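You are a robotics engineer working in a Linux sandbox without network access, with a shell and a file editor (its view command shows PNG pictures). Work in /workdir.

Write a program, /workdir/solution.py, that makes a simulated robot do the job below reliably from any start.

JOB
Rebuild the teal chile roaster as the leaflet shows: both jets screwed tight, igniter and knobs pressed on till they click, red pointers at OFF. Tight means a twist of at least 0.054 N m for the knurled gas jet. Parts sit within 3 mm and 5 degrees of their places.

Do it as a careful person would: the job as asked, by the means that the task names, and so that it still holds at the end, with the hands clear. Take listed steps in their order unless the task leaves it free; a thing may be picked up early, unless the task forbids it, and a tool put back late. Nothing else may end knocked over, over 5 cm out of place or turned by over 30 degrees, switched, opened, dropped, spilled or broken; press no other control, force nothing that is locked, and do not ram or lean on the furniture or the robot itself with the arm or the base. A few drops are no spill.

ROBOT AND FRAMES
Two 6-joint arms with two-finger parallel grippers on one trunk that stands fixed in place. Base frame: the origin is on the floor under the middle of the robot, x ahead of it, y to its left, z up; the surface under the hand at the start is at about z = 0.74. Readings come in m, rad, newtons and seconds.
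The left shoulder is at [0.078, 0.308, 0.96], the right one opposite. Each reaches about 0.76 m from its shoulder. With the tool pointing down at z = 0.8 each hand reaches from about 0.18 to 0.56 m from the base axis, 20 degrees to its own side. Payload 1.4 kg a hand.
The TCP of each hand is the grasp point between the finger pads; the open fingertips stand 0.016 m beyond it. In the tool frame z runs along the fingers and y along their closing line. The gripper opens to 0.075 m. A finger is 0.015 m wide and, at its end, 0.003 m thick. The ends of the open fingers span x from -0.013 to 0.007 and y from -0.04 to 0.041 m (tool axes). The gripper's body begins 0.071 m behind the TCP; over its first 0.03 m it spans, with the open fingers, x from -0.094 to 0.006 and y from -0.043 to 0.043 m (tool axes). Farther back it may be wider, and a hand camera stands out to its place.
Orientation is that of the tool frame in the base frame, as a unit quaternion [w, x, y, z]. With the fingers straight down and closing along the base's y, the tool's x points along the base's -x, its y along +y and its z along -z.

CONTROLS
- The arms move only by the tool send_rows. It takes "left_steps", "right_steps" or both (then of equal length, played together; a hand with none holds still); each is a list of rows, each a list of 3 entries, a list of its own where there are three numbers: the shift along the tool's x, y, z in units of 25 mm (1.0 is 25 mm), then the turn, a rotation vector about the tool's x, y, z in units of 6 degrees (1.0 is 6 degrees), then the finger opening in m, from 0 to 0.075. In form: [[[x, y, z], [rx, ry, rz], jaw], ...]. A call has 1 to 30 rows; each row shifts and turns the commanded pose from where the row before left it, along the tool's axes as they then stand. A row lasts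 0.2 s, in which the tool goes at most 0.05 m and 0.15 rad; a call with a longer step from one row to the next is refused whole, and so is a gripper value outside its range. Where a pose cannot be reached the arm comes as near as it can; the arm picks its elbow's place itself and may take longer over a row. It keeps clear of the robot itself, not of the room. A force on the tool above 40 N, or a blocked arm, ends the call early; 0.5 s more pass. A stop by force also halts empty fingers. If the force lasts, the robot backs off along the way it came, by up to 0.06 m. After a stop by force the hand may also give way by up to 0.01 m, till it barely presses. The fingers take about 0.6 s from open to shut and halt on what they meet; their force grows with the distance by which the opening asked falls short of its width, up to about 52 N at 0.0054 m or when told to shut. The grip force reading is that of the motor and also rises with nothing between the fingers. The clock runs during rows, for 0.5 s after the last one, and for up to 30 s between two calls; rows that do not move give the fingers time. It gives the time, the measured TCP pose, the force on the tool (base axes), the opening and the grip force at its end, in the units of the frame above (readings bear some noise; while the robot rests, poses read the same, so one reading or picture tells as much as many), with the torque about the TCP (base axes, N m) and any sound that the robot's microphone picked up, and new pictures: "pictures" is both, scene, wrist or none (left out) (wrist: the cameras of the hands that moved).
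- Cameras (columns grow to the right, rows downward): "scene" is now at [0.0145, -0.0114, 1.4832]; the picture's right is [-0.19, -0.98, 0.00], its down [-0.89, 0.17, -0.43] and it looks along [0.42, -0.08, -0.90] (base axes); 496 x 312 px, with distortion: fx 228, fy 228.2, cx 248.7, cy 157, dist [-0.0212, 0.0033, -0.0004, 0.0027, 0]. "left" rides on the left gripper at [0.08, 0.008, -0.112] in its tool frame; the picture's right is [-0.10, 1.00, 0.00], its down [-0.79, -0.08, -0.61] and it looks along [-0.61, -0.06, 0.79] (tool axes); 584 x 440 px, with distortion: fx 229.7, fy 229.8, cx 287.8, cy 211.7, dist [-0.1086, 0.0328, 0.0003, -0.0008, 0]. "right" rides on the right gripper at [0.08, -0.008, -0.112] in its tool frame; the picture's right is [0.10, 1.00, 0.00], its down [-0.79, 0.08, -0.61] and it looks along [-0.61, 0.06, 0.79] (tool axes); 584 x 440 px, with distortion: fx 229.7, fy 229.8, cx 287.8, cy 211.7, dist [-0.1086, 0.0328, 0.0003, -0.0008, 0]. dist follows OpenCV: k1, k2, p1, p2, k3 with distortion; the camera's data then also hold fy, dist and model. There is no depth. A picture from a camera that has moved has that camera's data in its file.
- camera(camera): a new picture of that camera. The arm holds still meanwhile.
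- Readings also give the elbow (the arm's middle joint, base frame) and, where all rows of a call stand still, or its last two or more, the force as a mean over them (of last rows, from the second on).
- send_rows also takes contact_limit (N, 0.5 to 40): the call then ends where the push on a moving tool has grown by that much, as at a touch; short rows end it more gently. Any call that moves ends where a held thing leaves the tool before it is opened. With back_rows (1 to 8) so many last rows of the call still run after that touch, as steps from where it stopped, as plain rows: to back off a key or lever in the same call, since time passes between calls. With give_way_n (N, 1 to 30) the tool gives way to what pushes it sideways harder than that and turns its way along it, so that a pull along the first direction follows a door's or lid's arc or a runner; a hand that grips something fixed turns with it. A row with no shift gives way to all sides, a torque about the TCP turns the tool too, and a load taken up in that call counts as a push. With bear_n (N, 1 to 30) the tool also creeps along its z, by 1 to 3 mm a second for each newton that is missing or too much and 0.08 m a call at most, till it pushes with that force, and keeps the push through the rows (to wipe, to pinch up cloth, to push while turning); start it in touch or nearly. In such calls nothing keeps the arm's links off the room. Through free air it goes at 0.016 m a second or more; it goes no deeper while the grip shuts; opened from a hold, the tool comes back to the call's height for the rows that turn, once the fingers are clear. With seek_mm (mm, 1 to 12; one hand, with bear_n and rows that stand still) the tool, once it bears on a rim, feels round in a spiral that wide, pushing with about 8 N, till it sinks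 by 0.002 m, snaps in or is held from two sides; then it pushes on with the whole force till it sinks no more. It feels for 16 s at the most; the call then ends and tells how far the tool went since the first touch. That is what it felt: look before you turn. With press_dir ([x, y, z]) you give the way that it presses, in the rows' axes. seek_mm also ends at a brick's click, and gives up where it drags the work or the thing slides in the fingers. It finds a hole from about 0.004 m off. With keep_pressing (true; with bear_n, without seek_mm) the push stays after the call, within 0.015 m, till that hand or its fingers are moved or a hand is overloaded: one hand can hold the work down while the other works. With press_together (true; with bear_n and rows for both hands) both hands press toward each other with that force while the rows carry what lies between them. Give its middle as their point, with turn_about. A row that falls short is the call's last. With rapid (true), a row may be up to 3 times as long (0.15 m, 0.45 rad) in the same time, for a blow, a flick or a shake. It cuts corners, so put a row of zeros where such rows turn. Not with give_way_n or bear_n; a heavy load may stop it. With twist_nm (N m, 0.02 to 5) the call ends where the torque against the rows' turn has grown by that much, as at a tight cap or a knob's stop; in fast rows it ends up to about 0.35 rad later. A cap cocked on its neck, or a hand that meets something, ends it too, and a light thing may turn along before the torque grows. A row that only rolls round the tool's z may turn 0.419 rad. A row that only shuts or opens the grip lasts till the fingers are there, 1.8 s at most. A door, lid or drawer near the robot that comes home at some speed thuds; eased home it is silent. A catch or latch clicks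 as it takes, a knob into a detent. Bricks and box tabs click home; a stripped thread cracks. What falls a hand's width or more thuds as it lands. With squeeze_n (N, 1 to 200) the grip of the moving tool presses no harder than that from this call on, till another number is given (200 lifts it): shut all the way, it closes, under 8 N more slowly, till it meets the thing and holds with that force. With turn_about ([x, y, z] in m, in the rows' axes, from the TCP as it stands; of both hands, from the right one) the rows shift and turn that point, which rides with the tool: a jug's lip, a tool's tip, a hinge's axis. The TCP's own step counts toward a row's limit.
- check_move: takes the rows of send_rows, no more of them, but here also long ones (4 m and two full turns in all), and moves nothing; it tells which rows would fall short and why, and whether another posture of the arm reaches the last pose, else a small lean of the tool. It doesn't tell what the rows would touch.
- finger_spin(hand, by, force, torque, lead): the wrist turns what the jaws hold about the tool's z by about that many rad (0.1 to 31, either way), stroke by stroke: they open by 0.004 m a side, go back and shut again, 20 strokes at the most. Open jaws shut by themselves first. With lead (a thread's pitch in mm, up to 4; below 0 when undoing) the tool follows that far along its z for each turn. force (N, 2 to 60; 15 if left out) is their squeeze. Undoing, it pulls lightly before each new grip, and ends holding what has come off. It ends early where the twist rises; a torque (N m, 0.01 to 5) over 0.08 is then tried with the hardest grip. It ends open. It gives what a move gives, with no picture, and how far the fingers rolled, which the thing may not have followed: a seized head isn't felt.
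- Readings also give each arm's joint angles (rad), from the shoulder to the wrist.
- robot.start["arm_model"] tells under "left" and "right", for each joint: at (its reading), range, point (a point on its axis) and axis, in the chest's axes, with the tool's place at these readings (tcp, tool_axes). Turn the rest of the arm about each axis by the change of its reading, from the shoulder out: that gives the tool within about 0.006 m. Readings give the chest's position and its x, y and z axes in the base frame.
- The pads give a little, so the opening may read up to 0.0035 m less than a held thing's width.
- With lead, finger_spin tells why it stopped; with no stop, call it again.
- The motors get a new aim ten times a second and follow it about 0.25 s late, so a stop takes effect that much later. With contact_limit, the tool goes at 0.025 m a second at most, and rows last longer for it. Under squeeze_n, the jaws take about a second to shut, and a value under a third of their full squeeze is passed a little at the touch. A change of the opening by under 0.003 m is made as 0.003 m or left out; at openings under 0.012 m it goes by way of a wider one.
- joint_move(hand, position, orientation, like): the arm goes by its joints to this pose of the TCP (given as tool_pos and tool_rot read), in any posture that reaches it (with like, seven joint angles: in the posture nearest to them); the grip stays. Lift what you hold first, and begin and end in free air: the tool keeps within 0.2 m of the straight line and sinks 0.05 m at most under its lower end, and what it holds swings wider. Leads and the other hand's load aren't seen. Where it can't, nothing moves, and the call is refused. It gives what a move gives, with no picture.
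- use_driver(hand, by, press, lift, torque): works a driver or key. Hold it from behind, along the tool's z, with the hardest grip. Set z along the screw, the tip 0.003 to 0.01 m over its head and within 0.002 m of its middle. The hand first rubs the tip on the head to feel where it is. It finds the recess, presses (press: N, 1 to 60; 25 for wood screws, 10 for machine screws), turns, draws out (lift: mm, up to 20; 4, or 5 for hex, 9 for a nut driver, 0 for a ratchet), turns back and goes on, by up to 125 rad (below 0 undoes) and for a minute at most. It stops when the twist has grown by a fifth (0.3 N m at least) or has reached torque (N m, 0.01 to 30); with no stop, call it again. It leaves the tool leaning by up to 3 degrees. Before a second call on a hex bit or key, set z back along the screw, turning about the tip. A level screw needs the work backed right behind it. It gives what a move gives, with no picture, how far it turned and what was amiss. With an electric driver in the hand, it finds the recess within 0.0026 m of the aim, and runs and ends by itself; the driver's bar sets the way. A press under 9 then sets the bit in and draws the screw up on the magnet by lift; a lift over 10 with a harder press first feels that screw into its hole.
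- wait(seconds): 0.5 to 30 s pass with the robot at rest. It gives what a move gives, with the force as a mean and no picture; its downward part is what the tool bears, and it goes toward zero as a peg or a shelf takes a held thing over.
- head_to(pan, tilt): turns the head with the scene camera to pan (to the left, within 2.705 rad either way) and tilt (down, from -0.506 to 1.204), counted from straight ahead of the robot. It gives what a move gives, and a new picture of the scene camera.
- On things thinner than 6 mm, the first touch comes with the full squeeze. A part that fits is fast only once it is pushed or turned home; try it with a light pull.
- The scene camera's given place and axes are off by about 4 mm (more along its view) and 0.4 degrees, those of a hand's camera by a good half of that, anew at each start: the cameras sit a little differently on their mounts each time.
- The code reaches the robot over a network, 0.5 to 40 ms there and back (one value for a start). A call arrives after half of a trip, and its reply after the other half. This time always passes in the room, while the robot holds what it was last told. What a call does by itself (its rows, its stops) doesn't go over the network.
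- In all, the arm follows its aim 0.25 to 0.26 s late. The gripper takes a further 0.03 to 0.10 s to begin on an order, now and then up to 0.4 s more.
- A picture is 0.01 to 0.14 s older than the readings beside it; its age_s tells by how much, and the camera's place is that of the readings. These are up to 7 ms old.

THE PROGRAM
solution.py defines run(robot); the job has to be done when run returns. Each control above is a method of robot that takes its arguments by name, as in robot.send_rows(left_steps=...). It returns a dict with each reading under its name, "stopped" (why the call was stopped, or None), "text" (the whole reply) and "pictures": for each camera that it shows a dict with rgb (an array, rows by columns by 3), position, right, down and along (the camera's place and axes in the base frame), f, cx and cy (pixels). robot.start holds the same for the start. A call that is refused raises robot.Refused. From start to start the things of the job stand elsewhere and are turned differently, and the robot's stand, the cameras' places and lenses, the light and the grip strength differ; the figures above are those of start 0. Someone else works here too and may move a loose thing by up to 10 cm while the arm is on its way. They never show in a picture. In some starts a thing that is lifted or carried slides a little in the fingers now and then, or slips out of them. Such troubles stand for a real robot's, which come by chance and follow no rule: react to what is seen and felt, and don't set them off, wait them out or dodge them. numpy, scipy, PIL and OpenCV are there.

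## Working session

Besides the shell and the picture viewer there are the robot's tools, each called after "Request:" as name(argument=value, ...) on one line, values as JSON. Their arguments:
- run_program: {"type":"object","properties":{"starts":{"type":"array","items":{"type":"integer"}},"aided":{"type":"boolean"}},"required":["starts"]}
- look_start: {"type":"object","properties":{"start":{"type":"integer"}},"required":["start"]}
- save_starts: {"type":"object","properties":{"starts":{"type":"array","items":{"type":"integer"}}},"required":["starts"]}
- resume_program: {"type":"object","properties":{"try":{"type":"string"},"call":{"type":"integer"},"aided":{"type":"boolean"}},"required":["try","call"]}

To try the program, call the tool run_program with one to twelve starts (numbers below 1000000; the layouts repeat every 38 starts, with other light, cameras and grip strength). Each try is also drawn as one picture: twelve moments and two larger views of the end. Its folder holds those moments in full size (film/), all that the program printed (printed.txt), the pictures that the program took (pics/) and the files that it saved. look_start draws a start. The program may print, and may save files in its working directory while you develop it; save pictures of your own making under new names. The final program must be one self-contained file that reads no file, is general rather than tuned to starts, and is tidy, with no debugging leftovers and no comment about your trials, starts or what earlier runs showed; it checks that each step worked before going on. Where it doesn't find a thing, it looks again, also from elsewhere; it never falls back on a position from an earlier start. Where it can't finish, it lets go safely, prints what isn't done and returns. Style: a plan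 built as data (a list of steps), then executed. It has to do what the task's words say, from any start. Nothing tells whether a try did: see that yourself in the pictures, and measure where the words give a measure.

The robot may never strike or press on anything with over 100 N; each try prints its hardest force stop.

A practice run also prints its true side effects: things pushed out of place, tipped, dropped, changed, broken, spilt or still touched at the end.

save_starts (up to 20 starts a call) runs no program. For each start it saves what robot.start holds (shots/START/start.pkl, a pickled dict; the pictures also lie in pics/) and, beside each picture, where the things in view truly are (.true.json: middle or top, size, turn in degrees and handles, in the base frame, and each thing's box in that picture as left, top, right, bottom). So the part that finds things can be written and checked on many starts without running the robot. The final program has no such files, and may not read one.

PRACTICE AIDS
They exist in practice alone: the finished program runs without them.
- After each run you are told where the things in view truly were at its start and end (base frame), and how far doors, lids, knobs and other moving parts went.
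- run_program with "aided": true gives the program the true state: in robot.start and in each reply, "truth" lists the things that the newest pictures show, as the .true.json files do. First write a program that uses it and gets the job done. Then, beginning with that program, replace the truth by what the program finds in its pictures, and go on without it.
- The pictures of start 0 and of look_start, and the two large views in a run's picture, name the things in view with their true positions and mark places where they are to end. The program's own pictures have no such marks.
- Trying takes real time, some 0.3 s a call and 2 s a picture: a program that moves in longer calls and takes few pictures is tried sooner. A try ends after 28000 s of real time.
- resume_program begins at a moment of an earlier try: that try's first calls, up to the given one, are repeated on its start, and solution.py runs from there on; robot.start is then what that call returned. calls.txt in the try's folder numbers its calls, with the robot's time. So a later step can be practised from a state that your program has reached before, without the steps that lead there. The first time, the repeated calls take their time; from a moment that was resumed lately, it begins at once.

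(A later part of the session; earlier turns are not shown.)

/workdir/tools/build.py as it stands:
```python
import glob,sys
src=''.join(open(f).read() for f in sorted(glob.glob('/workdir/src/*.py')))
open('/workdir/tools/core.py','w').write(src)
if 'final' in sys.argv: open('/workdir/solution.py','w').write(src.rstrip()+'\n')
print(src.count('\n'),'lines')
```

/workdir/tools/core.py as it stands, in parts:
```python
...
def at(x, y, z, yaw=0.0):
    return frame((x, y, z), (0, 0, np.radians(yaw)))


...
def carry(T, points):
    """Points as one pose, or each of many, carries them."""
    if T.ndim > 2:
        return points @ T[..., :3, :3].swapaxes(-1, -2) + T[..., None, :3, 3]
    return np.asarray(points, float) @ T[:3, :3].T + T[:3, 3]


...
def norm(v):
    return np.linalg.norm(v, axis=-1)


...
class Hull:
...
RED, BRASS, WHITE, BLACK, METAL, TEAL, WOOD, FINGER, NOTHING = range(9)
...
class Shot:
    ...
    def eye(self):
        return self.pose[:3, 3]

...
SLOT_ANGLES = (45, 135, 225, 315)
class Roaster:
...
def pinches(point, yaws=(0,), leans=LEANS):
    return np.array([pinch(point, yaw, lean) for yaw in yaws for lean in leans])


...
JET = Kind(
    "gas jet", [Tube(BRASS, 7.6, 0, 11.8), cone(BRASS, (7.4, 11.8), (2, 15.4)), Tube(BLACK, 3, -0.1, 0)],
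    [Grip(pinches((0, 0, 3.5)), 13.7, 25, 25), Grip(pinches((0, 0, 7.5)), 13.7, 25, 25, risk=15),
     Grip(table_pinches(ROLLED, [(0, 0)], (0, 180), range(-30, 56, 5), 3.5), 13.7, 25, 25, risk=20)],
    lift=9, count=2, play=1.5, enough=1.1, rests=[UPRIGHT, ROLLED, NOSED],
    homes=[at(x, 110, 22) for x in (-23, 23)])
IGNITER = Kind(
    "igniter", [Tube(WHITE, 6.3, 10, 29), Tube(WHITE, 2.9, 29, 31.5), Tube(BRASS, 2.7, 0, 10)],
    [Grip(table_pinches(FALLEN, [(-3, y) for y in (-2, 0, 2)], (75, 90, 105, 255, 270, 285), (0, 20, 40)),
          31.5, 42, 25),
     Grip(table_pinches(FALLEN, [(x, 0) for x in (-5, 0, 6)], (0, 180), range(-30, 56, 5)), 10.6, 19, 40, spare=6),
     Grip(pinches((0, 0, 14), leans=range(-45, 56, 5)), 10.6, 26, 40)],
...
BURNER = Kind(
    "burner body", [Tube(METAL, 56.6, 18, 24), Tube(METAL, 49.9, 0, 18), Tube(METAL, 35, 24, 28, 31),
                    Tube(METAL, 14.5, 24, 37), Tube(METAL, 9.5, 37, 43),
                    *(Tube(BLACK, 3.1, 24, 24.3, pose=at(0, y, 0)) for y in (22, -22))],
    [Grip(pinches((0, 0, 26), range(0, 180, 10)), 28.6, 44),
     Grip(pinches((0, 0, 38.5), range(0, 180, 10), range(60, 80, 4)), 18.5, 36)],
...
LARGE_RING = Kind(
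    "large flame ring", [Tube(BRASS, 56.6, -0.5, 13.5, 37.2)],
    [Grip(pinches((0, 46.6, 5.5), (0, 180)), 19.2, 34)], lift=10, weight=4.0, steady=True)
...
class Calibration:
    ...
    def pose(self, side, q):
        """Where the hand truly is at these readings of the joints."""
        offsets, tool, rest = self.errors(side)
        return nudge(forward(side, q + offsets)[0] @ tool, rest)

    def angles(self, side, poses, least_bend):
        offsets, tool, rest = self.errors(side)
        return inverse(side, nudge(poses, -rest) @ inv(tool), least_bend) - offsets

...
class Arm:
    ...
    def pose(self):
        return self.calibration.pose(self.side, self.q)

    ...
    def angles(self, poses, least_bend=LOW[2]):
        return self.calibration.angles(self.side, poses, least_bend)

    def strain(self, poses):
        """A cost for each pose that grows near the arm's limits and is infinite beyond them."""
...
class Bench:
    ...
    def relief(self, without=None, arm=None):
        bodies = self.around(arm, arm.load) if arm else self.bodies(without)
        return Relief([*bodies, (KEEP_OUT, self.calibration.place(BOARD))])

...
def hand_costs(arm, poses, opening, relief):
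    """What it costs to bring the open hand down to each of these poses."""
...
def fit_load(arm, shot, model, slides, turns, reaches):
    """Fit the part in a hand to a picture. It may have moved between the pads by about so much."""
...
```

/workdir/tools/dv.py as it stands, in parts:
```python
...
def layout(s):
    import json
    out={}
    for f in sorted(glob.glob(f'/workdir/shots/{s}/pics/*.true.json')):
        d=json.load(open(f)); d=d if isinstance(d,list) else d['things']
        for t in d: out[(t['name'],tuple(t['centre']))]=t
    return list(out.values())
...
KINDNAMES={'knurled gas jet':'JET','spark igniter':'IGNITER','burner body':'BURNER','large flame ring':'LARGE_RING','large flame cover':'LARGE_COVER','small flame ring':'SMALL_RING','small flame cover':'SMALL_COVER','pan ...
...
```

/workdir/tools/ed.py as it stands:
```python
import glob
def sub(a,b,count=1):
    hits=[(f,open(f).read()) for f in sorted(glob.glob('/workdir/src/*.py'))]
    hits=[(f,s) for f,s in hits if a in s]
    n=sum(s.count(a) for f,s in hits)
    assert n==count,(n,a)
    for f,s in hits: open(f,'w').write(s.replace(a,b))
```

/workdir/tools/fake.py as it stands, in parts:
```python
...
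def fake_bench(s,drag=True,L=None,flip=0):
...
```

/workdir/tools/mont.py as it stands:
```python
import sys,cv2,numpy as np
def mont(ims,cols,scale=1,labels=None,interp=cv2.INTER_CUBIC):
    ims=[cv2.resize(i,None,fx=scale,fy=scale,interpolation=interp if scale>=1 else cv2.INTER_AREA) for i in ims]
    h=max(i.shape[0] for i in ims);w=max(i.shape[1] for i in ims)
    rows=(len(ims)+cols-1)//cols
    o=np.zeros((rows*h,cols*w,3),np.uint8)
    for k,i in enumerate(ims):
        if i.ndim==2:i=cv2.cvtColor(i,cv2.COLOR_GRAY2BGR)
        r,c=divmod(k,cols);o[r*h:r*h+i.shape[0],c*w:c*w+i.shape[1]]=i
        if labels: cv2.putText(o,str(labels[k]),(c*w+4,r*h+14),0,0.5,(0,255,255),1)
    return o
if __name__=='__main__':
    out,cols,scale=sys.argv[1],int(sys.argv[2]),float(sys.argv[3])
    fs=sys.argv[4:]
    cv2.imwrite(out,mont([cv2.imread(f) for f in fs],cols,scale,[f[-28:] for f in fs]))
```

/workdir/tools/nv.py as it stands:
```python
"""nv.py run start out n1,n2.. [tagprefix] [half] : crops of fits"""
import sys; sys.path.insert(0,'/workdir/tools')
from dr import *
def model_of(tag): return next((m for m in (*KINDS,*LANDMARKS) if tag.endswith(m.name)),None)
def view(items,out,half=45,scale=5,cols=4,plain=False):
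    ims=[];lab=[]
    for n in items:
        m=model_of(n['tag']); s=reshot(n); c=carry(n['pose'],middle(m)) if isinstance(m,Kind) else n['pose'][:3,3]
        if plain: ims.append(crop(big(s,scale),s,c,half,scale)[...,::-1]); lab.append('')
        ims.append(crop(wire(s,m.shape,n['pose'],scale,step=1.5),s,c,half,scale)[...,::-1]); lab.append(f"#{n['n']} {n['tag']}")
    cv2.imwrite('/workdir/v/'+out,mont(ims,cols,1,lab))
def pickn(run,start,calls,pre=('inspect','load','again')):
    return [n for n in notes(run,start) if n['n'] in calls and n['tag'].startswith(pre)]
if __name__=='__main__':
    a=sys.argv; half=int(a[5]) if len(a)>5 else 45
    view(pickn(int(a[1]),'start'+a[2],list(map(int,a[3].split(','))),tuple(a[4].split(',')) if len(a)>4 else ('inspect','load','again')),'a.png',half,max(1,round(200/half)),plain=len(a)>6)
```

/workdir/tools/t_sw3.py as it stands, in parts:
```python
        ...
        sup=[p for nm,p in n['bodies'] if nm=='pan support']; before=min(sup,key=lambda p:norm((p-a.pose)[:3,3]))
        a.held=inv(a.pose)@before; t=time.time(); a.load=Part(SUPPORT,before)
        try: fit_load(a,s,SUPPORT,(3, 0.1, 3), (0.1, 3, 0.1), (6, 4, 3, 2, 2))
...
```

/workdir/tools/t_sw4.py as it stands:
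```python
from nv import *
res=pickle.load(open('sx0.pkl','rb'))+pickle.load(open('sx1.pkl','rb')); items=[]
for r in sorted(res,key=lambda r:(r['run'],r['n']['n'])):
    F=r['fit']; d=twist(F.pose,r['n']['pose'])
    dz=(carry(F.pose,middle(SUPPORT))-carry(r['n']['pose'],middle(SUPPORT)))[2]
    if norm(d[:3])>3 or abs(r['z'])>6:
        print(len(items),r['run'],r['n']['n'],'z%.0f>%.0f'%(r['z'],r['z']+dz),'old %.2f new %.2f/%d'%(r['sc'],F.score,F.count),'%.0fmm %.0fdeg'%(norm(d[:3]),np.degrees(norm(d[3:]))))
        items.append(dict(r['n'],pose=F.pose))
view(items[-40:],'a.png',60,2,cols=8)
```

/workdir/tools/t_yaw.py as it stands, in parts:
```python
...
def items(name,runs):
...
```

```bash
cd /workdir; sed -n 1,182p src/30_solids.py | grep -n "class Hull" -A45; grep -n "def box" -A8 src/30_solids.py;  grep -n "def cast" -A32 src/30_solids.py
```

```text
81:class Hull:
82-    def __init__(self, colour, corners):
83-        self.colour = colour
84-        hull = ConvexHull(corners)
85-        self.planes = np.unique(hull.equations.round(6), axis=0)
86-        self.creases = [hull.points[np.delete(face, k)]
87-                        for i, face in enumerate(hull.simplices)
88-                        for k, j in enumerate(hull.neighbors[i])
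89-                        if i < j and hull.equations[i, :3] @ hull.equations[j, :3] < 0.999]
90-        self.corners = hull.points[hull.vertices]
91-
92-    def points(self, step):
93-        lines = [segment(a, b, step)[:, :3] for a, b in itertools.combinations(self.corners, 2)
94-                 if (self.planes @ np.r_[(a + b) / 2, 1]).max() > -0.01]
95-        points = np.vstack([self.corners, *lines])
96-        _, kept = np.unique((points / step).round(), axis=0, return_index=True)
97-        return np.vstack([self.corners, points[kept]])
98-
99-    def core(self):
100-        middle = self.corners.mean(0)
101-        points = self.points(np.ptp(self.corners, axis=0).max() / 4) - middle
102-        return np.vstack([middle + 0.4 * points[::2], middle + 0.85 * points])
103-
104-    def footprint(self, pose):
105-        return [shadow(carry(pose, self.corners))]
106-
107-    def edges(self, eye, step):
108-        return np.vstack([segment(a, b, step) for a, b in self.creases])
109-
110-    def entry(self, eye, rays):
111-        rate = rays @ self.planes[:, :3].T + 1e-12
112-        t = -(self.planes[:, :3] @ eye + self.planes[:, 3]) / rate
113-        enter = np.where(rate < 0, t, -np.inf).max(1)
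114-        leave = np.where(rate > 0, t, np.inf).min(1)
115-        return np.where((enter < leave) & (enter > 0), enter, np.inf)
116-
117-
118-def box(colour, xs, ys, zs, pose=np.eye(4)):
119-    return Hull(colour, carry(pose, list(itertools.product(xs, ys, zs))))
120-
121-
122-def cone(colour, *rims):
123-    """A solid between circles around the z axis, each given by its radius and height."""
124-    return Hull(colour, np.vstack([circle((0, 0, z), r, r / 2)[:, :3] for r, z in rims]))
125-
126-
118:def box(colour, xs, ys, zs, pose=np.eye(4)):
119-    return Hull(colour, carry(pose, list(itertools.product(xs, ys, zs))))
120-
121-
122-def cone(colour, *rims):
123-    """A solid between circles around the z axis, each given by its radius and height."""
124-    return Hull(colour, np.vstack([circle((0, 0, z), r, r / 2)[:, :3] for r, z in rims]))
125-
126-
134:def cast(bodies, eye, rays):
135-    """Distance and colour of what each ray meets first among these bodies."""
136-    depth, colour = np.full(len(rays), np.inf), np.full(len(rays), NOTHING)
137-    for shape, pose in bodies:
138-        origin, local = carry(inv(pose), eye), rays @ pose[:3, :3]
139-        for solid in shape:
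140-            t = solid.entry(origin, local)
141-            colour[t < depth] = solid.colour
142-            depth = np.minimum(depth, t)
143-    return depth, colour
144-
145-
146-def paint(image, outlines, value, corner, step=1.0):
147-    """Fill a footprint in an image whose rows run along x and columns along y."""
148-    cells = [((points[:, :2] - corner) / step * 16)[:, ::-1].round().astype(np.int32)
149-             for points in outlines]
150-    return cv2.fillPoly(image, cells, value, shift=4)
151-
152-
153-TABLE = 740.0
154-
155-
156-class Relief:
157-    """The height of everything known, on a grid of one mm."""
158-
159-    CORNER, SIZE = np.array([0, -800]), np.array([1000, 1600])
160-
161-    def __init__(self, bodies):
162-        self.maps = {0: np.full(self.SIZE, TABLE, np.float32)}
163-        layers = [(carry(pose, solid.points(30))[:, 2].max(), solid.footprint(pose))
164-                  for shape, pose in bodies for solid in shape]
165-        for top, outlines in sorted(layers, key=lambda layer: layer[0]):
166-            paint(self.maps[0], outlines, max(TABLE, top), self.CORNER)
```

```bash
cd /workdir; cat > /tmp/e1.py <<'EOF'
from ed import sub
sub('''ROASTER = Roaster()

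''','''ROASTER = Roaster()


def slot_veils(eye, roaster):
    """Bodies close to an eye that hide the slots' dark mouths, since these look like a support's foot."""
    corners = list(itertools.product((88, 115), (-5.5, 5.5), (16, 17)))
    return [([Hull(FINGER, eye + (carry(roaster @ at(0, 0, 0, angle), corners) - eye) / 4)], np.eye(4))
            for angle in SLOT_ANGLES]

''')
sub('''    if shot.landmarks:
        fit_load(arm, shot, *fitting)
''','''    if shot.landmarks:
        shot.bodies += slot_veils(shot.eye, bench.roaster)
        fit_load(arm, shot, *fitting)
''')
EOF
PYTHONPATH=$PYTHONPATH:/workdir/tools python /tmp/e1.py; python tools/build.py; cd tools
sed -i "s/a.load=Part(SUPPORT,before)/a.load=Part(SUPPORT,before); s.bodies+=slot_veils(s.eye,n['roaster'])/" t_sw3.py
(python t_sw3.py "[46,47,48,49,50,51,52,53,54]" 0 & python t_sw3.py "[46,47,48,49,50,51,52,53,54]" 1; wait); python t_sw4.py
```

```text
2637 lines
98 0.6767719327187052
95 0.7179340488032291
0 046_start11 778 z3>-2 old 0.76 new 0.92/26 5mm 1deg
1 046_start22 848 z1>4 old 0.51 new 0.46/28 4mm 8deg
2 046_start27 717 z3>-4 old 0.61 new 0.90/23 7mm 1deg
3 046_start32 967 z8>0 old 0.67 new 0.90/31 8mm 0deg
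4 046_start32 1001 z2>-7 old 0.70 new 0.90/19 10mm 1deg
5 049_start27 655 z8>-2 old 0.55 new 0.79/39 7mm 9deg
6 049_start27 713 z1>-2 old 0.56 new 0.85/40 4mm 2deg
7 049_start32 803 z6>-3 old 0.61 new 0.76/33 8mm 1deg
8 049_start35 938 z8>4 old 0.49 new 0.67/35 7mm 8deg
9 049_start35 970 z8>-0 old 0.47 new 0.90/29 8mm 1deg
10 052_start24 914 z-9>-10 old 0.36 new 0.77/31 19mm 29deg
11 052_start35 701 z7>-3 old 0.72 new 0.79/24 8mm 5deg
12 052_start8 946 z8>-1 old 0.62 new 0.86/59 9mm 1deg
13 053_start37 132 z32>-1 old 0.28 new 0.98/42 26mm 29deg
14 053_start37 189 z11>-3 old 0.27 new 0.97/35 36mm 25deg
15 053_start8 173 z9>0 old 0.57 new 0.96/70 8mm 3deg
16 053_start8 248 z22>-0 old 0.24 new 0.96/54 16mm 17deg
17 053_start8 307 z25>-0 old 0.23 new 1.00/50 18mm 20deg
18 053_start8 373 z26>-1 old 0.22 new 0.85/79 40mm 65deg
19 053_start8 428 z39>26 old 0.30 new 0.19/26 26mm 43deg
20 053_start8 485 z37>26 old 0.26 new 0.14/24 22mm 42deg
21 053_start8 555 z36>2 old 0.54 new 0.72/83 36mm 65deg
22 053_start8 565 z37>3 old 0.48 new 0.70/82 38mm 66deg
23 053_start8 623 z34>2 old 0.19 new 0.68/78 34mm 59deg
24 053_start9 154 z38>-12 old 0.37 new 0.65/43 57mm 1deg
25 053_start9 211 z36>-8 old 0.40 new 0.72/39 51mm 3deg
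26 053_start9 221 z25>37 old 0.27 new 0.18/44 19mm 36deg
27 053_start9 278 z12>17 old 0.21 new 0.10/42 6mm 12deg
28 053_start9 312 z7>41 old 0.38 new 0.54/76 37mm 7deg
29 053_start9 477 z-6>1 old 0.34 new 0.80/60 90mm 78deg
30 054_start13 922 z19>-0 old 0.15 new 0.98/41 18mm 60deg
31 054_start13 967 z9>-2 old 0.07 new 0.84/44 18mm 46deg
32 054_start17 846 z33>0 old 0.47 new 0.85/45 18mm 30deg
33 054_start17 854 z33>33 old 0.46 new 0.47/37 0mm 0deg
34 054_start17 869 z-16>32 old 0.62 new 0.44/33 33mm 33deg
35 054_start17 877 z-16>-0 old 0.48 new 0.94/48 16mm 4deg
36 054_start2 715 z-24>1 old 0.67 new 0.82/28 24mm 2deg
37 054_start2 755 z8>5 old 0.33 new 0.49/36 8mm 24deg
38 054_start26 747 z9>3 old 0.74 new 0.86/35 7mm 3deg
39 054_start28 670 z21>-1 old 0.13 new 0.93/44 24mm 69deg
40 054_start28 713 z3>-2 old 0.14 new 0.95/56 21mm 42deg
41 054_start28 828 z7>7 old 0.64 new 0.64/69 0mm 0deg
42 054_start4 756 z11>3 old 0.59 new 0.87/30 7mm 0deg
43 054_start4 830 z16>16 old 0.63 new 0.63/36 0mm 0deg
44 054_start4 902 z16>0 old 0.49 new 0.74/38 16mm 1deg
45 054_start4 912 z11>4 old 0.72 new 1.00/55 7mm 0deg
46 054_start4 987 z9>1 old 0.70 new 0.91/56 8mm 0deg
```

```bash
cd /workdir/tools; (python fake.py $(seq 0 2 37) > /tmp/f0.txt 2>&1 & python fake.py $(seq 1 2 37) > /tmp/f1.txt 2>&1; wait); sort -n /tmp/f0.txt /tmp/f1.txt | cut -c1-330
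```

```text
                     ~~~~^^^^^^^^
            ~~~~~~~~^^^^^^^^^^^^^^^^^^^^^^^^^^^^^^^
    print(s,' '.join(plan(b,step) for step in PLAN),'t%.0f'%(time.time()-t0),flush=True)
    print(s,' '.join(plan(b,step) for step in PLAN),'t%.0f'%(time.time()-t0),flush=True)
    r=min((Route(b,p,step) for p in b.loose if p.kind is step.kind),key=lambda r:r.cost)
  File "/workdir/tools/fake.py", line 27, in plan
  File "/workdir/tools/fake.py", line 38, in <genexpr>
  File "/workdir/tools/fake.py", line 38, in <module>
0 0Ra0/1.1>0 0Ra0/1.1>0 0Rc0/1.1>0 20La45/0.9>45 20La45/0.9>45 0La0/1.2>0 10La25/1.0>25 1La0/1.8>0 33Ra5/1.1>5+La0/1.4>0 7Ra5/1.0>5 7Ra15/1.3>15 4Ra10/1.0>10 4La10/1.4>10 5La10/1.3>10 30Ra50/0.9>50 t6
Traceback (most recent call last):
ValueError: min() iterable argument is empty
1 0Ra0/1.1>0 0Ra0/1.1>0 57Ra40/2.2>-5+Rb-30/1.4>60 82Lb64/0.7>64+La0/1.7>0 31La50/0.9>50 0La0/1.2>0 11La30/1.0>30 0La0/1.6>0 32Ra5/1.1>5+La0/1.6>0 7Ra5/1.1>5 7Ra5/1.0>5 3Ra5/1.0>5 6La10/0.9>10 21La25/1.6>25 22Ra45/0.9>45 t17
2 0Ra0/1.3>0 0Ra0/1.3>0 0Rc0/1.2>0 15La40/1.1>40 14La35/1.0>35 0La0/1.4>0 2La0/1.0>0 0La0/1.1>0 30Ra0/1.2>0+La0/1.6>0 5Ra0/1.2>0 5Ra0/1.2>0 0Ra0/1.2>0 4La10/1.8>10 25La25/1.7>25 15Ra35/1.0>35 t6
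3 0Ra0/1.4>0 0Ra0/1.1>0 24Rb-30/2.0>60 19La45/0.9>45 17La45/1.1>45 1La0/1.3>0 11La25/1.1>25 9La25/1.1>25 34Ra0/1.2>0+Ra10/1.7>10 11Ra-5/1.0>-5 6Ra0/1.0>0 2Ra5/1.0>5 4La10/1.3>10 29La0/1.7>0+Ra10/1.2>10 17Ra45/1.0>45 t8
4 0Ra0/1.3>0 0Ra0/1.3>0 0Rc0/1.2>0 15La40/1.1>40 27La50/0.9>50 0La0/1.5>0 1La0/2.0>0 0La0/1.2>0 30Ra0/1.3>0+La0/1.5>0 5Ra0/1.3>0 5Ra0/1.2>0 0Ra0/1.2>0 7Lb20/1.6>20 7Lb20/1.9>20 15Ra40/1.1>40 t6
5 0Ra0/1.1>0 0Ra0/1.1>0 0Rc0/1.1>0 55La55/0.9>55+La0/2.1>0 21La45/0.9>45 0La0/1.2>0 1La0/1.7>0 12La30/1.0>30 32Ra5/1.1>5+La0/1.6>0 7Ra5/1.1>5 7Ra5/1.0>5 3Ra5/1.0>5 16La-10/1.3>-10 25La0/1.2>0 21Ra45/0.9>45 t7
6 0Ra0/1.3>0 0Ra0/1.1>0 0Rc0/1.3>0 30La55/0.9>55 14La35/1.0>35 0La0/1.3>0 4La-5/1.6>-5 0La0/1.1>0 30Ra0/1.3>0+La0/1.6>0 5Ra0/1.2>0 5Ra0/1.2>0 0Ra0/1.1>0 8Lb20/2.0>20 7La10/1.0>10 15Ra35/1.0>35 t6
7 5Ra0/1.1>0 6Ra-5/0.9>-5 0Rc0/1.1>0 34Lb60/0.9>60 24La45/0.8>45 0La0/1.4>0 9La25/1.1>25 9La20/1.0>20 32Ra5/1.0>5+La0/1.5>0 11Ra5/1.0>5 22Ra0/0.8>0 3Ra5/1.0>5 5La10/1.6>10 7Lb20/1.6>20 19Ra45/0.9>45 t5
8 1Ra0/1.1>0 4Ra-5/1.1>-5 0Rc0/1.2>0 49Lb60/0.8>60 25La45/0.8>45 0La0/1.2>0 11La25/1.1>25 9La20/1.0>20 32Ra5/1.1>5+La0/1.5>0 3Ra5/1.1>5 13Ra0/0.9>0 2Ra5/1.0>5 7Lb20/1.6>20 26La0/1.3>0 19Ra45/0.9>45 t7
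9 0Ra0/1.3>0 0Ra0/1.3>0 63Rb25/2.0>25+Rb-30/2.2>60 18La40/1.0>40 14La35/1.0>35 0La0/1.5>0 3La0/1.0>0 0La0/1.1>0 5Ra0/1.3>0 5Ra0/1.3>0 5Ra0/1.2>0 34Ra25/1.8>25+La0/1.2>0 20Lb35/2.0>35 11La0/1.4>0 58Ra40/1.1>40+La45/1.1>45 t14
10 0Ra0/1.3>0 0Ra0/1.3>0  FAIL364 21La50/1.0>50 14La35/1.0>35 0La0/1.5>0 8La-15/1.0>-15 0La0/1.1>0 30Ra0/1.3>0+La0/1.5>0 5Ra0/1.3>0 5Ra0/1.2>0 0Ra0/1.2>0 9Lb20/1.7>20 12La-10/1.6>-10 15Ra35/1.0>35 t11
11 0Ra0/1.3>0 0Ra0/1.3>0 63Rb25/2.0>25+Rb-30/2.2>60 15La40/1.1>40 12La30/1.0>30 0La0/1.7>0 3La0/1.0>0 2La0/0.9>0 30Ra0/1.3>0+La0/1.5>0 5Ra0/1.3>0 5Ra0/1.2>0 0Ra0/1.2>0 6La10/1.3>10 4La10/1.4>10 73Ra35/1.0>35+La55/2.3>55 t15
12 0Ra0/1.4>0 0Ra0/1.1>0  FAIL357 30La55/0.9>55 13La35/1.0>35 0La0/1.5>0 6La-5/0.9>-5 0La0/1.0>0 31Ra0/1.3>0+La0/1.4>0 5Ra0/1.2>0 5Ra0/1.2>0 0Ra0/1.1>0 4La10/1.6>10 4La10/1.5>10 15Ra40/1.0>40 t9
13 0Ra0/1.3>0 0Ra0/1.1>0 32Rb-30/2.1>60 16La40/1.0>40 14La35/1.0>35 0La0/1.5>0 2La0/1.0>0 0La0/2.1>0 30Ra0/1.3>0+La0/1.6>0 5Ra0/1.2>0 5Ra0/1.2>0 0Ra0/1.2>0 17La-10/1.5>-10 19La25/1.8>25 15Ra35/1.0>35 t6
14 0Ra0/1.3>0 0Ra0/1.1>0 0Rc0/1.2>0 15La40/1.1>40 18La45/1.0>45 0La0/1.5>0 1La0/1.6>0 0La0/1.0>0 30Ra0/1.3>0+La0/1.6>0 5Ra0/1.3>0 5Ra0/1.2>0 0Ra0/1.2>0 4La10/1.8>10 7Lb20/1.5>20 15Ra40/1.1>40 t5
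15 0Ra0/1.3>0 0Ra0/1.3>0 0Rc0/1.2>0 15La40/1.1>40 18La45/1.0>45 0La0/1.5>0 2La0/1.0>0 0La0/1.8>0 30Ra0/1.3>0+La0/1.5>0 5Ra0/1.3>0 5Ra0/1.2>0 0Ra0/1.2>0 4La10/1.6>10 8Lb20/1.3>20 15Ra40/1.1>40 t6
16 0Ra0/1.3>0 0Ra0/1.3>0 0Rc0/1.2>0 24La50/0.9>50 14La35/1.0>35 0La0/1.4>0 5La-5/0.9>-5 0La0/2.0>0 30Ra0/1.3>0+La0/1.6>0 5Ra0/1.2>0 5Ra0/1.2>0 0Ra0/1.2>0 17La-10/1.6>-10 19La25/1.5>25 15Ra35/1.0>35 t6
17 1Ra0/1.2>0 0Ra0/1.2>0 53Rb-30/2.1>60 45Lb60/0.8>60 22La45/0.9>45 0La0/1.5>0 1La0/1.1>0 0La0/1.1>0 30Ra0/1.2>0+La0/1.5>0 6Ra0/1.3>0 9Ra-5/1.1>-5 0Ra0/1.2>0 8Lb20/2.0>20 29La0/1.6>0+La10/2.2>10 15Ra40/1.1>40 t13
18 0Ra0/1.4>0 0Ra0/1.1>0 24Rb45/2.3>-45 19La45/0.9>45 27La50/0.9>50 0La0/1.1>0 11La-20/1.0>-20 9La-20/1.0>-20 35Ra0/1.2>0+Ra10/1.6>10 8Ra-5/1.0>-5 5Ra0/1.1>0 1Ra0/1.0>0 4La10/1.7>10 29La0/1.3>0+Ra10/1.2>10 17Ra45/1.0>45 t8
19 2Ra0/1.1>0 5Ra-5/1.0>-5 0Rc0/1.1>0 36La50/0.8>50 32La50/0.9>50 0La0/1.2>0 9La25/1.1>25 9La20/1.0>20 32Ra5/1.0>5+La0/1.5>0 7Ra5/1.0>5 17Ra5/1.0>5 3Ra5/1.0>5 9La10/1.4>10 7Lb20/1.6>20 19Ra45/0.9>45 t6
20 3Ra-5/1.1>-5 4Ra-5/1.1>-5 58Ra40/2.1>-5+Rb-30/1.4>60 42Lb60/0.8>60 154La55/0.4>55 0La0/1.1>0 11La30/1.2>30 0La0/1.1>0 32Ra5/1.1>5+La0/1.5>0 6Ra5/1.1>5 19Ra0/0.9>0 2Ra5/1.0>5 4La10/1.7>10 27La0/1.2>0 19Ra45/0.9>45 t15
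21 0Ra0/1.4>0 0Ra0/1.1>0 0Rc0/1.3>0 16La40/1.0>40 13La35/1.0>35 0La0/1.5>0 6La-10/1.0>-10 3La-5/2.1>-5 36Ra0/1.3>0+La0/1.3>0 5Ra0/1.2>0 5Ra0/1.2>0 0Ra0/1.1>0 23La25/1.9>25 23La25/2.1>25 15Ra40/1.0>40 t6
22 0Ra0/1.1>0 0Ra0/1.1>0 0Rc0/1.1>0 73Lb60/0.8>60+La0/2.1>0 20La45/0.9>45 0La0/1.6>0 2La0/1.3>0 9La25/1.1>25 33Ra5/1.1>5+La0/1.4>0 8Ra5/1.0>5 7Ra15/1.3>15 4Ra10/1.0>10 6La10/1.2>10 39La30/0.7>30 27Ra50/0.9>50 t8
23 0Ra0/1.1>0 0Ra0/1.2>0 24Rb45/2.2>-45 49Lb60/0.7>60 22La45/0.9>45 0La0/1.1>0 13La35/1.1>35 9La25/1.1>25 7Ra15/1.3>15 7Ra15/1.2>15 20Ra10/0.9>10 65Ra15/1.0>15+La0/0.8>0 25La0/1.6>0+Ra0/1.1>0 29La5/1.0>5+Ra0/1.1>0 87Ra50/0.8>50+Ra5/1.0>5 t12
24 0Ra0/1.4>0 0Ra0/1.1>0 82Ra40/2.4>40+Rb-20/1.7>70 19La45/0.9>45 13La35/1.0>35 0La0/1.5>0 9La-15/2.2>-15 8La-20/1.0>-20 35Ra0/1.2>0+Ra10/1.7>10 13Ra-5/1.0>-5 5Ra0/1.1>0 2Ra5/1.1>5 9La10/1.4>10 11La20/1.2>20 17Ra45/1.0>45 t17
25 9Ra25/1.6>25 1Ra0/1.1>0 56Ra40/2.2>-5+Rb-30/2.2>60 24La50/0.9>50 21La45/0.9>45 0La0/1.8>0 1La0/1.0>0 6La-15/1.1>-15 30Ra0/1.2>0+La0/1.6>0 34Ra0/1.2>0 30Ra0/1.3>0+La0/1.6>0 0Ra0/1.3>0 6La10/1.7>10 4La10/1.5>10 13Ra35/1.1>35 t15
26 9Ra25/1.4>25 8Ra20/1.0>20 64Ra40/2.1>40+Rb-30/1.4>60 32La50/0.8>50 30La50/0.9>50 0La0/1.1>0 9La20/0.9>20 9La25/1.1>25 32Ra5/1.1>5+La0/1.6>0 37Ra5/1.1>5+La10/1.6>10 32Ra5/1.0>5+La0/1.7>0 3Ra5/1.0>5 6La10/1.7>10 7Lb20/1.7>20 18Ra45/1.0>45 t16
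28 0Ra0/1.3>0 0Ra0/1.3>0 0Rc0/1.2>0 29La55/0.9>55 14La35/1.0>35 0La0/1.5>0 2La0/1.1>0 0La0/1.7>0 30Ra0/1.3>0+La0/1.6>0 5Ra0/1.3>0 5Ra0/1.3>0 0Ra0/1.2>0 13La-10/1.0>-10 17La-10/1.8>-10 14Ra35/1.0>35 t6
30 0Ra0/1.3>0 0Ra0/1.1>0 0Rc0/1.2>0 15La40/1.1>40 14La35/1.0>35 0La0/1.5>0 2La0/1.0>0 0La0/1.1>0 30Ra0/1.3>0+La0/1.6>0 5Ra0/1.3>0 5Ra0/1.2>0 0Ra0/1.2>0 4La10/1.5>10 23La25/2.3>25 15Ra40/1.1>40 t6
32 1Ra0/1.2>0 0Ra0/1.2>0  FAIL370 15La40/1.0>40 27La50/0.9>50 0La0/1.5>0 1La0/1.6>0 0La0/1.2>0 30Ra0/1.2>0+La0/1.5>0 6Ra0/1.3>0 9Ra-5/1.1>-5 0Ra0/1.2>0 4La10/2.0>10 4La10/1.8>10 13Ra35/1.0>35 t9
34 0Ra0/1.1>0 0Ra0/1.1>0 0Rc0/1.1>0 35La55/0.8>55 20La45/0.9>45 0La0/1.2>0 10La25/1.0>25 9La25/1.1>25 33Ra5/1.1>5+La0/1.4>0 8Ra5/1.0>5 7Ra15/1.3>15 4Ra10/1.0>10 8Lb20/1.6>20 5La10/1.7>10 27Ra50/0.9>50 t6
36 0Ra0/1.3>0 0Ra0/1.1>0 0Rc0/1.2>0 17La40/0.9>40 15La40/1.1>40 0La0/1.4>0 1La0/2.0>0 1La0/1.0>0 30Ra0/1.3>0+La0/1.6>0 5Ra0/1.3>0 5Ra0/1.2>0 0Ra0/1.2>0 7Lb20/1.9>20 4La10/1.3>10 15Ra35/1.0>35 t6
```

```bash
cd /workdir; ls -d runs/*_start20; for d in runs/*_start20; do echo $d; grep -n -A12 "===== .*large flame ring" $d/log.txt 2>/dev/null | grep -v sight | cut -c1-220 | head -24; done
```

```text
runs/037_start20
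runs/054_start20
runs/037_start20
runs/054_start20
474:#606 t1179 ===== seat_part set on the large flame ring real 1592 cpu 177
475-#606 t1179 route 388.91 left (760.7 404.6 746.0 | yaw -1.6 tilt 0.0) (730.3 441.2 766.0 | yaw 28.4 tilt 55.0)
476-#606 t1179 TROUBLE the large flame ring lies where no hand can take it
478-#611 t1187 missing large flame ring truly [755. 410. 753.] -104.0 0
479-#611 t1187 missing small flame ring truly [592. 230. 753.] -90.0 0
480-#611 t1187 again large flame cover (561.1 408.5 745.3 | yaw -0.5 tilt 0.2) s0.90 n221 | err [ 2.1 -2.5 -0.7] tilt 0
481-#611 t1187 stock large flame ring (758.8 406.6 744.8 | yaw -1.7 tilt 0.3) s0.92 n128 1.92 | err [ 3.8 -3.4 -1.2] tilt 0
482-#611 t1187 route 384.45 left (758.8 406.6 746.0 | yaw -1.7 tilt 0.0) (728.4 443.2 766.0 | yaw 28.3 tilt 55.0)
483-#611 t1187 TROUBLE the large flame ring lies where no hand can take it
485-#616 t1192 missing large flame ring truly [755. 410. 753.] -104.0 0
486-#616 t1192 missing small flame ring truly [592. 230. 753.] -90.0 0
```

```bash
cd /workdir; cat src/20_arm.py src/51_hand.py; cat src/60_calibration.py
```

```text
# -------------------------------------------------------------- kinematics

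SHOULDER = {"left": np.array([60.0, 300, 960]), "right": np.array([60.0, -300, 960])}
LINKS = (0.0, 20.0, 264.0, 252.2, 73.9, 0.0)    # along x, before each joint
AXES = np.eye(3)[[2, 1, 1, 1, 2, 0]]
FLANGE = frame((166.4, 0, -44), (0, np.pi / 2, 0))
LOW = np.array([-2.0, -3.0, 0.25, -1.29, -1.5, -2.05])
HIGH = np.array([2.0, 0.45, 2.7, 1.77, 1.5, 2.05])
STIFFNESS = np.array([80e3, 80e3, 80e3, 10e3, 10e3, 10e3])    # N mm / rad


def forward(side, q):
    """Tool pose and Jacobian at the joint angles q."""
    T = frame(SHOULDER[side])
    points, axes = [], []
    for link, axis, angle in zip(LINKS, AXES, q):
        T = T @ frame((link, 0, 0), axis * angle)
        points.append(T[:3, 3])
        axes.append(T[:3, :3] @ axis)
    T = T @ FLANGE
    return T, np.vstack([np.cross(axes, T[:3, 3] - points).T, np.transpose(axes)])


def inverse(side, T, least_bend=0.0):
    """Joint angles for one pose or many.

    A pose that would stretch the elbow beyond least_bend is drawn in toward
    the shoulder at the same height."""
    x, z = T[..., :3, 0], T[..., :3, 2]
    w = T[..., :3, 3] - FLANGE[0, 3] * z + FLANGE[2, 3] * x - SHOULDER[side]
    swing = np.arctan2(w[..., 1], w[..., 0])
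    out = np.stack([np.cos(swing), np.sin(swing), 0 * swing], -1)
    down = np.arctan2(-z[..., 2], (z * out).sum(-1))
    aside = np.arcsin(np.clip(np.cross(out, z)[..., 2], -1, 1))
    k = np.sin(down)[..., None] * out + np.cos(down)[..., None] * [0, 0, 1]
    roll = np.arctan2((x * np.cross(k, z)).sum(-1), -(x * k).sum(-1))
    a, b = LINKS[2:4]
    r = norm(w[..., :2]) - LINKS[1] - LINKS[4] * np.cos(down)
    h = w[..., 2] + LINKS[4] * np.sin(down)
    r = np.minimum(r, np.sqrt(np.maximum(a * a + b * b + 2 * a * b * np.cos(least_bend) - h * h, 1)))
    bend = np.arccos(np.clip((r * r + h * h - a * a - b * b) / (2 * a * b), -1, 1))
    lift = -np.arctan2(h, r) - np.arctan2(b * np.sin(bend), a + b * np.cos(bend))
    return np.stack([swing, lift, bend, down - lift - bend, aside, roll], -1)


def skeleton(side, T):
    """Points along the middle of an arm, from its elbow to its gripper, for one pose or many."""
    q = inverse(side, T)
    swing, slopes = q[..., :1], np.cumsum(q[..., 1:4], -1)
    out, drop = (np.cumsum(LINKS[2:5] * share(slopes), -1) for share in (np.cos, np.sin))
    joints = np.stack([(LINKS[1] + out) * np.cos(swing), (LINKS[1] + out) * np.sin(swing), -drop], -1)
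    joints = np.concatenate([SHOULDER[side] + joints, carry(T, np.array([(-35, 0, -55)]))], -2)
    return np.concatenate(np.linspace(joints[..., :-1, :], joints[..., 1:, :], 5), -2)


# ------------------------------------------------------------- the gripper

FINGER_FACES = ([(6.5, 16), (-3, 15.5), (-12, 7), (-18, 0), (-34, -20), (6.5, -20)],    # x, z
                [(6.5, -20), (-34, -20), (-60, -40), (-100, -57), (-100, -66), (7, -66)])
HAND_BODY = [box(FINGER, (-100, 7), (-45, 45), (-101, -66)),
             box(FINGER, (-76, -12), (-32, 32), (-200, -101))]
CAMERA_BODY = [box(FINGER, (62, 93), (-26, 26), (-138, -100))]
HAND_CORNERS = np.array([(x, sign * y, z) for sign in (1, -1) for x, y, z in (
    (5, 22, 16), (-12, 25, 7), (-34, 31, -20), (6, 31, -20), (-60, 36, -40), (-100, 45, -57),
    (7, 45, -66), (-100, 45, -101), (93, 26, -100), (93, 26, -138))])
PADS = at(1.5, 0, 12.5)    # where the fingertips hold small things


def finger_part(face, opening):
    corners = np.array([(x, opening / 2 + y, z) for x, z in face
                        for y in (0, np.interp(-z, (-16, 20, 66), (2.5, 11, 24)))])
    return [Hull(FINGER, corners * (1, sign, 1)) for sign in (1, -1)]


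@cache
def hand_shape(opening):
    """The gripper in the tool frame, without its camera."""
    return [solid for face in FINGER_FACES for solid in finger_part(face, opening)] + HAND_BODY


@cache
def hand_points(opening):
    """Points on the two fingertips, and on the rest of the hand."""
    shape = hand_shape(opening)
    return points_on(shape[:2], 5), np.vstack([points_on(shape[2:4], 8), points_on(shape[4:] + CAMERA_BODY, 16)])


def drawn_back(T, height):
    """A hand's pose, or each of many, raised in the plane of its finger pads."""
    way = (0, 0, 1) - T[..., 2:3, 1] * T[..., :3, 1]
    out = T.copy()
    out[..., :3, 3] += height * way / np.maximum(way[..., 2:], 0.3)
    return out


def gaze_of(T):
    """How far from straight down a hand's camera looks at its fingertips, for one pose or many."""
    return np.degrees(np.arccos(np.clip(T[..., 2, :3] @ (0.54, 0, -0.84), -1, 1)))


def pivoted(held, angle, axis=(0, 1, 0)):
    """The pose of a part in the tool frame, after it has turned between the pads."""
    return PADS @ frame(w=np.radians(angle) * np.array(axis)) @ inv(PADS) @ held


def pinch(point, yaw, lean=0.0):
    """The hand pose whose fingertips straddle an upright line and just reach down to a point."""
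    rise = 3.5 * np.cos(np.radians(lean)) + 5 * abs(np.sin(np.radians(lean)))
    return hand_pose(np.add(point, (0, 0, rise)), yaw, lean) @ inv(PADS)


class Fingers:
    """The outline of both fingers as their own camera sees it."""

    RIM = np.array([(-34, 0, -25), (-25.1, 0, -12), (-17.8, 0, 0), (-11.6, 0, 7), (-7.2, 0, 12),
                    (-2.9, 0, 15), (4.2, 0.9, 16), (6.2, 2.2, 16), (5, 3.7, 14), (5, 4.8, 8),
                    (5, 6.2, 0), (5, 8.6, -12), (5, 12.2, -20), (5, 16.3, -30), (5, 20.6, -40)])

    swell = 0.001

    def __init__(self, opening):
        rims = [(self.RIM + (0, opening / 2, 0)) * (1, sign, 1) for sign in (1, -1)]
        self.edges = np.vstack([segment(a, b, 2.5) for rim in rims for a, b in zip(rim, rim[1:])])

    def measure(self, shot, pose, reach):
        edges = carry_edges(pose, self.edges)
        pixels, normals = edge_normals(shot, edges)
        profile = edge_profiles(shot, np.exp(-shot.bands[..., BLACK] / 2), pixels, normals, reach)
        response = 2 * abs(profile[:, 5:-1] - profile[:, 1:-5]) / profile.mean(1, keepdims=True)
        return edges[:, :3], pixels, normals, *best_peaks(response, reach)


# ------------------------------------------------------------- calibration

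LANDMARKS = (ROASTER, BOARD, STAND)


class Calibration:
    """A Kalman filter over the errors of both arms' readings and the landmarks' places.

    An arm's errors are joint offsets, a shift of its base, a shift and a turn of
    its tool, and a local rest that fades as the arm moves on."""

    LOCAL = np.r_[0.9, 0.9, 0.9, np.radians([0.4, 0.4, 0.2])]
    ARM = np.r_[np.radians([0.5, 0.5, 0.7, 3.5, 2.2, 2.8]), 4, 4, 5, 2, 2, 4, [0.007] * 3, LOCAL]
    STATES = dict(zip(("left", "right", *LANDMARKS), np.split(np.arange(51), (21, 42, 45, 48))))

    def __init__(self):
        self.state, self.covariance, self.last_q = np.zeros(51), np.zeros((51, 51)), {}
        for side in SHOULDER:
            # In the usual working posture, the base's shift makes up for the offsets.
            factors = np.eye(21)
            factors[6:9, :6] = -forward(side, np.array([0, -0.9, 1.2, 1.27, 0, 0]))[1][:3]
            factors *= self.ARM
            self.covariance[np.ix_(*[self.STATES[side]] * 2)] = factors @ factors.T

    def place(self, landmark):
        x, y, yaw = self.state[self.STATES[landmark]]
        return at(x, y, landmark.level, np.degrees(yaw))

    def put(self, landmark, pose, shift, turn):
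        """Start again from this pose of a landmark, good to so many mm and degrees."""
        states = self.STATES[landmark]
        self.state[states] = *pose[:2, 3], np.radians(yaw_of(pose))
        self.covariance[states, :] = self.covariance[:, states] = 0
        self.doubt(landmark, shift, turn)

    def doubt(self, landmark, shift, turn):
        states = self.STATES[landmark]
        self.covariance[states, states] += np.array([shift, shift, np.radians(turn)]) ** 2

    def errors(self, side):
        offsets, shift, tool, local = np.split(self.state[self.STATES[side]], (6, 9, 15))
        return offsets, frame(tool[:3], tool[3:]), local + np.r_[shift, 0, 0, 0]

    def pose(self, side, q):
        """Where the hand truly is at these readings of the joints."""
        offsets, tool, rest = self.errors(side)
        return nudge(forward(side, q + offsets)[0] @ tool, rest)

    def angles(self, side, poses, least_bend):
        offsets, tool, rest = self.errors(side)
        return inverse(side, nudge(poses, -rest) @ inv(tool), least_bend) - offsets

    def moved_to(self, side, q):
        """Let the local error fade. A nearly straight arm's readings count for little."""
        keep = np.exp(-norm(q - self.last_q.get(side, q + 9)) / 0.5)
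        local = self.STATES[side][-6:]
        self.state[local] *= keep
        self.covariance[local, :] *= keep
        self.covariance[:, local] *= keep
        size = self.LOCAL * (1 + np.array([8, 8, 8, 2, 2, 2]) * ramp(q[2], 0.85, 0.25) ** 2)
        self.covariance[local, local] += (1 - keep ** 2) * size ** 2
        self.last_q[side] = q

    def sensitivity(self, side, q, point, landmark=None):
        """How the twist by which a thing at this point seems off depends on the state."""
        T, J = forward(side, q + self.errors(side)[0])
        lever = np.eye(6)
        lever[:3, 3:] = np.cross(np.eye(3), point - T[:3, 3]).T
        H = np.zeros((6, 51))
        H[:, self.STATES[side]] = -lever @ np.hstack(
            [J, np.eye(6, 3), np.kron(np.eye(2), T[:3, :3]), np.eye(6)])
        if landmark:
            H[[0, 1, 5], self.STATES[landmark]] = 1
        return H

    def spread(self, H):
        return H @ self.covariance @ H.T + spread(0.3, 0.3, 0.1, 0.1)

    def update(self, H, seen, information):
        """Take in the twist by which a landmark seemed off its expected pose."""
        noise = inv(information + 1e-3 * inv(self.spread(H))) + spread(0.1, 0.1, 0.03, 0.03)
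        gain = self.covariance @ H.T @ inv(H @ self.covariance @ H.T + noise)
        self.state += gain @ seen
        self.covariance -= gain @ H @ self.covariance
        self.covariance = (self.covariance + self.covariance.T) / 2
```

```bash
cd /workdir/tools; cat > /tmp/t.py <<'EOF'
from fake import *
b=fake_bench(20); arm=b.arms[0]
part=next(p for p in b.loose if p.kind is LARGE_RING)
b.loose=[p for p in b.loose if p.kind not in (BURNER,JET,IGNITER)]
for x,y in((755,410),(761,405),(767,405),(775,410)):
  part.pose=at(x,y,746); rel=b.relief(without=part)
  print(x,y)
  for z in (5.5,8,10):
    row=[]
    for l in (50,53,56,59,62,65,68):
        P=(part.pose@np.array([at(0,0,0,a) for a in range(0,360,15)])[:,None]@pinches((0,46.6,z),(0,180),[l])).reshape(-1,4,4)
        c=hand_costs(arm,P,34,rel); k=c.argmin()
        row.append('%d:%.0f/%.0f/%.2f'%(l,c[k],arm.strain(P[k]),arm.angles(P[k],0)[2]))
    print('  ',z,*row)
EOF
PYTHONPATH=$PYTHONPATH:/workdir/tools python /tmp/t.py; python - <<'EOF'
import sys; sys.path.insert(0,'/workdir/tools')
from dv import *
for nm in ('large flame ring','burner body','large flame cover','small flame ring','small flame cover'):
    k=[k for k,v in KINDNAMES.items() if getattr(core,v).name==nm][0]
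    d=sorted([(round(norm(1000*np.array(t['centre'][:2])-(60,300))),s) for s in range(38) for t in layout(s) if t['name']==k],reverse=True)[:8]
    print(nm,d)
EOF
```

```text
755 410
   5.5 50:inf/inf/0.00 53:115/66/0.30 56:198/35/0.46 59:335/12/0.70 62:329/7/0.78 65:326/4/0.85 68:324/2/0.90
   8 50:inf/inf/0.00 53:115/66/0.30 56:123/34/0.46 59:333/22/0.58 62:329/7/0.79 65:326/4/0.85 68:324/2/0.90
   10 50:inf/inf/0.00 53:115/66/0.30 56:68/34/0.46 59:272/22/0.58 62:329/7/0.79 65:326/4/0.85 68:324/2/0.91
761 405
   5.5 50:inf/inf/0.00 53:283/48/0.38 56:225/53/0.35 59:342/17/0.64 62:334/10/0.73 65:329/6/0.80 68:327/4/0.85
   8 50:inf/inf/0.00 53:208/47/0.38 56:150/52/0.35 59:342/16/0.64 62:334/10/0.73 65:329/6/0.80 68:327/4/0.86
   10 50:inf/inf/0.00 53:148/47/0.38 56:94/52/0.36 59:285/31/0.50 62:333/10/0.73 65:329/6/0.80 68:327/4/0.86
767 405
   5.5 50:inf/inf/0.00 53:inf/inf/0.00 56:348/45/0.39 59:352/24/0.56 62:341/15/0.66 65:334/10/0.74 68:330/6/0.80
   8 50:inf/inf/0.00 53:inf/inf/0.00 56:273/45/0.39 59:352/23/0.57 62:341/15/0.66 65:334/10/0.74 68:330/6/0.80
   10 50:inf/inf/0.00 53:inf/inf/0.00 56:213/45/0.39 59:307/46/0.39 62:340/15/0.66 65:334/10/0.74 68:330/6/0.80
775 410
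   5.5 50:inf/inf/0.00 53:inf/inf/0.00 56:inf/inf/0.00 59:375/39/0.43 62:355/25/0.55 65:345/17/0.64 68:338/12/0.71
   8 50:inf/inf/0.00 53:inf/inf/0.00 56:inf/inf/0.00 59:365/45/0.39 62:355/25/0.55 65:344/17/0.64 68:338/12/0.71
   10 50:inf/inf/0.00 53:inf/inf/0.00 56:inf/inf/0.00 59:304/44/0.40 62:355/25/0.55 65:344/17/0.64 68:338/11/0.71
large flame ring [(704, 20), (663, 19), (661, 1), (660, 18), (659, 26), (652, 32), (651, 4), (648, 8)]
burner body [(718, 35), (709, 1), (686, 22), (672, 8), (666, 23), (666, 6), (666, 5), (665, 12)]
large flame cover [(515, 26), (511, 20), (501, 19), (501, 8), (492, 23), (492, 5), (492, 1), (488, 35)]
small flame ring [(569, 23), (565, 35), (553, 1), (537, 34), (537, 20), (531, 0), (524, 19), (524, 8)]
small flame cover [(562, 5), (529, 34), (529, 22), (523, 26), (522, 23), (520, 19), (520, 8), (520, 7)]
```

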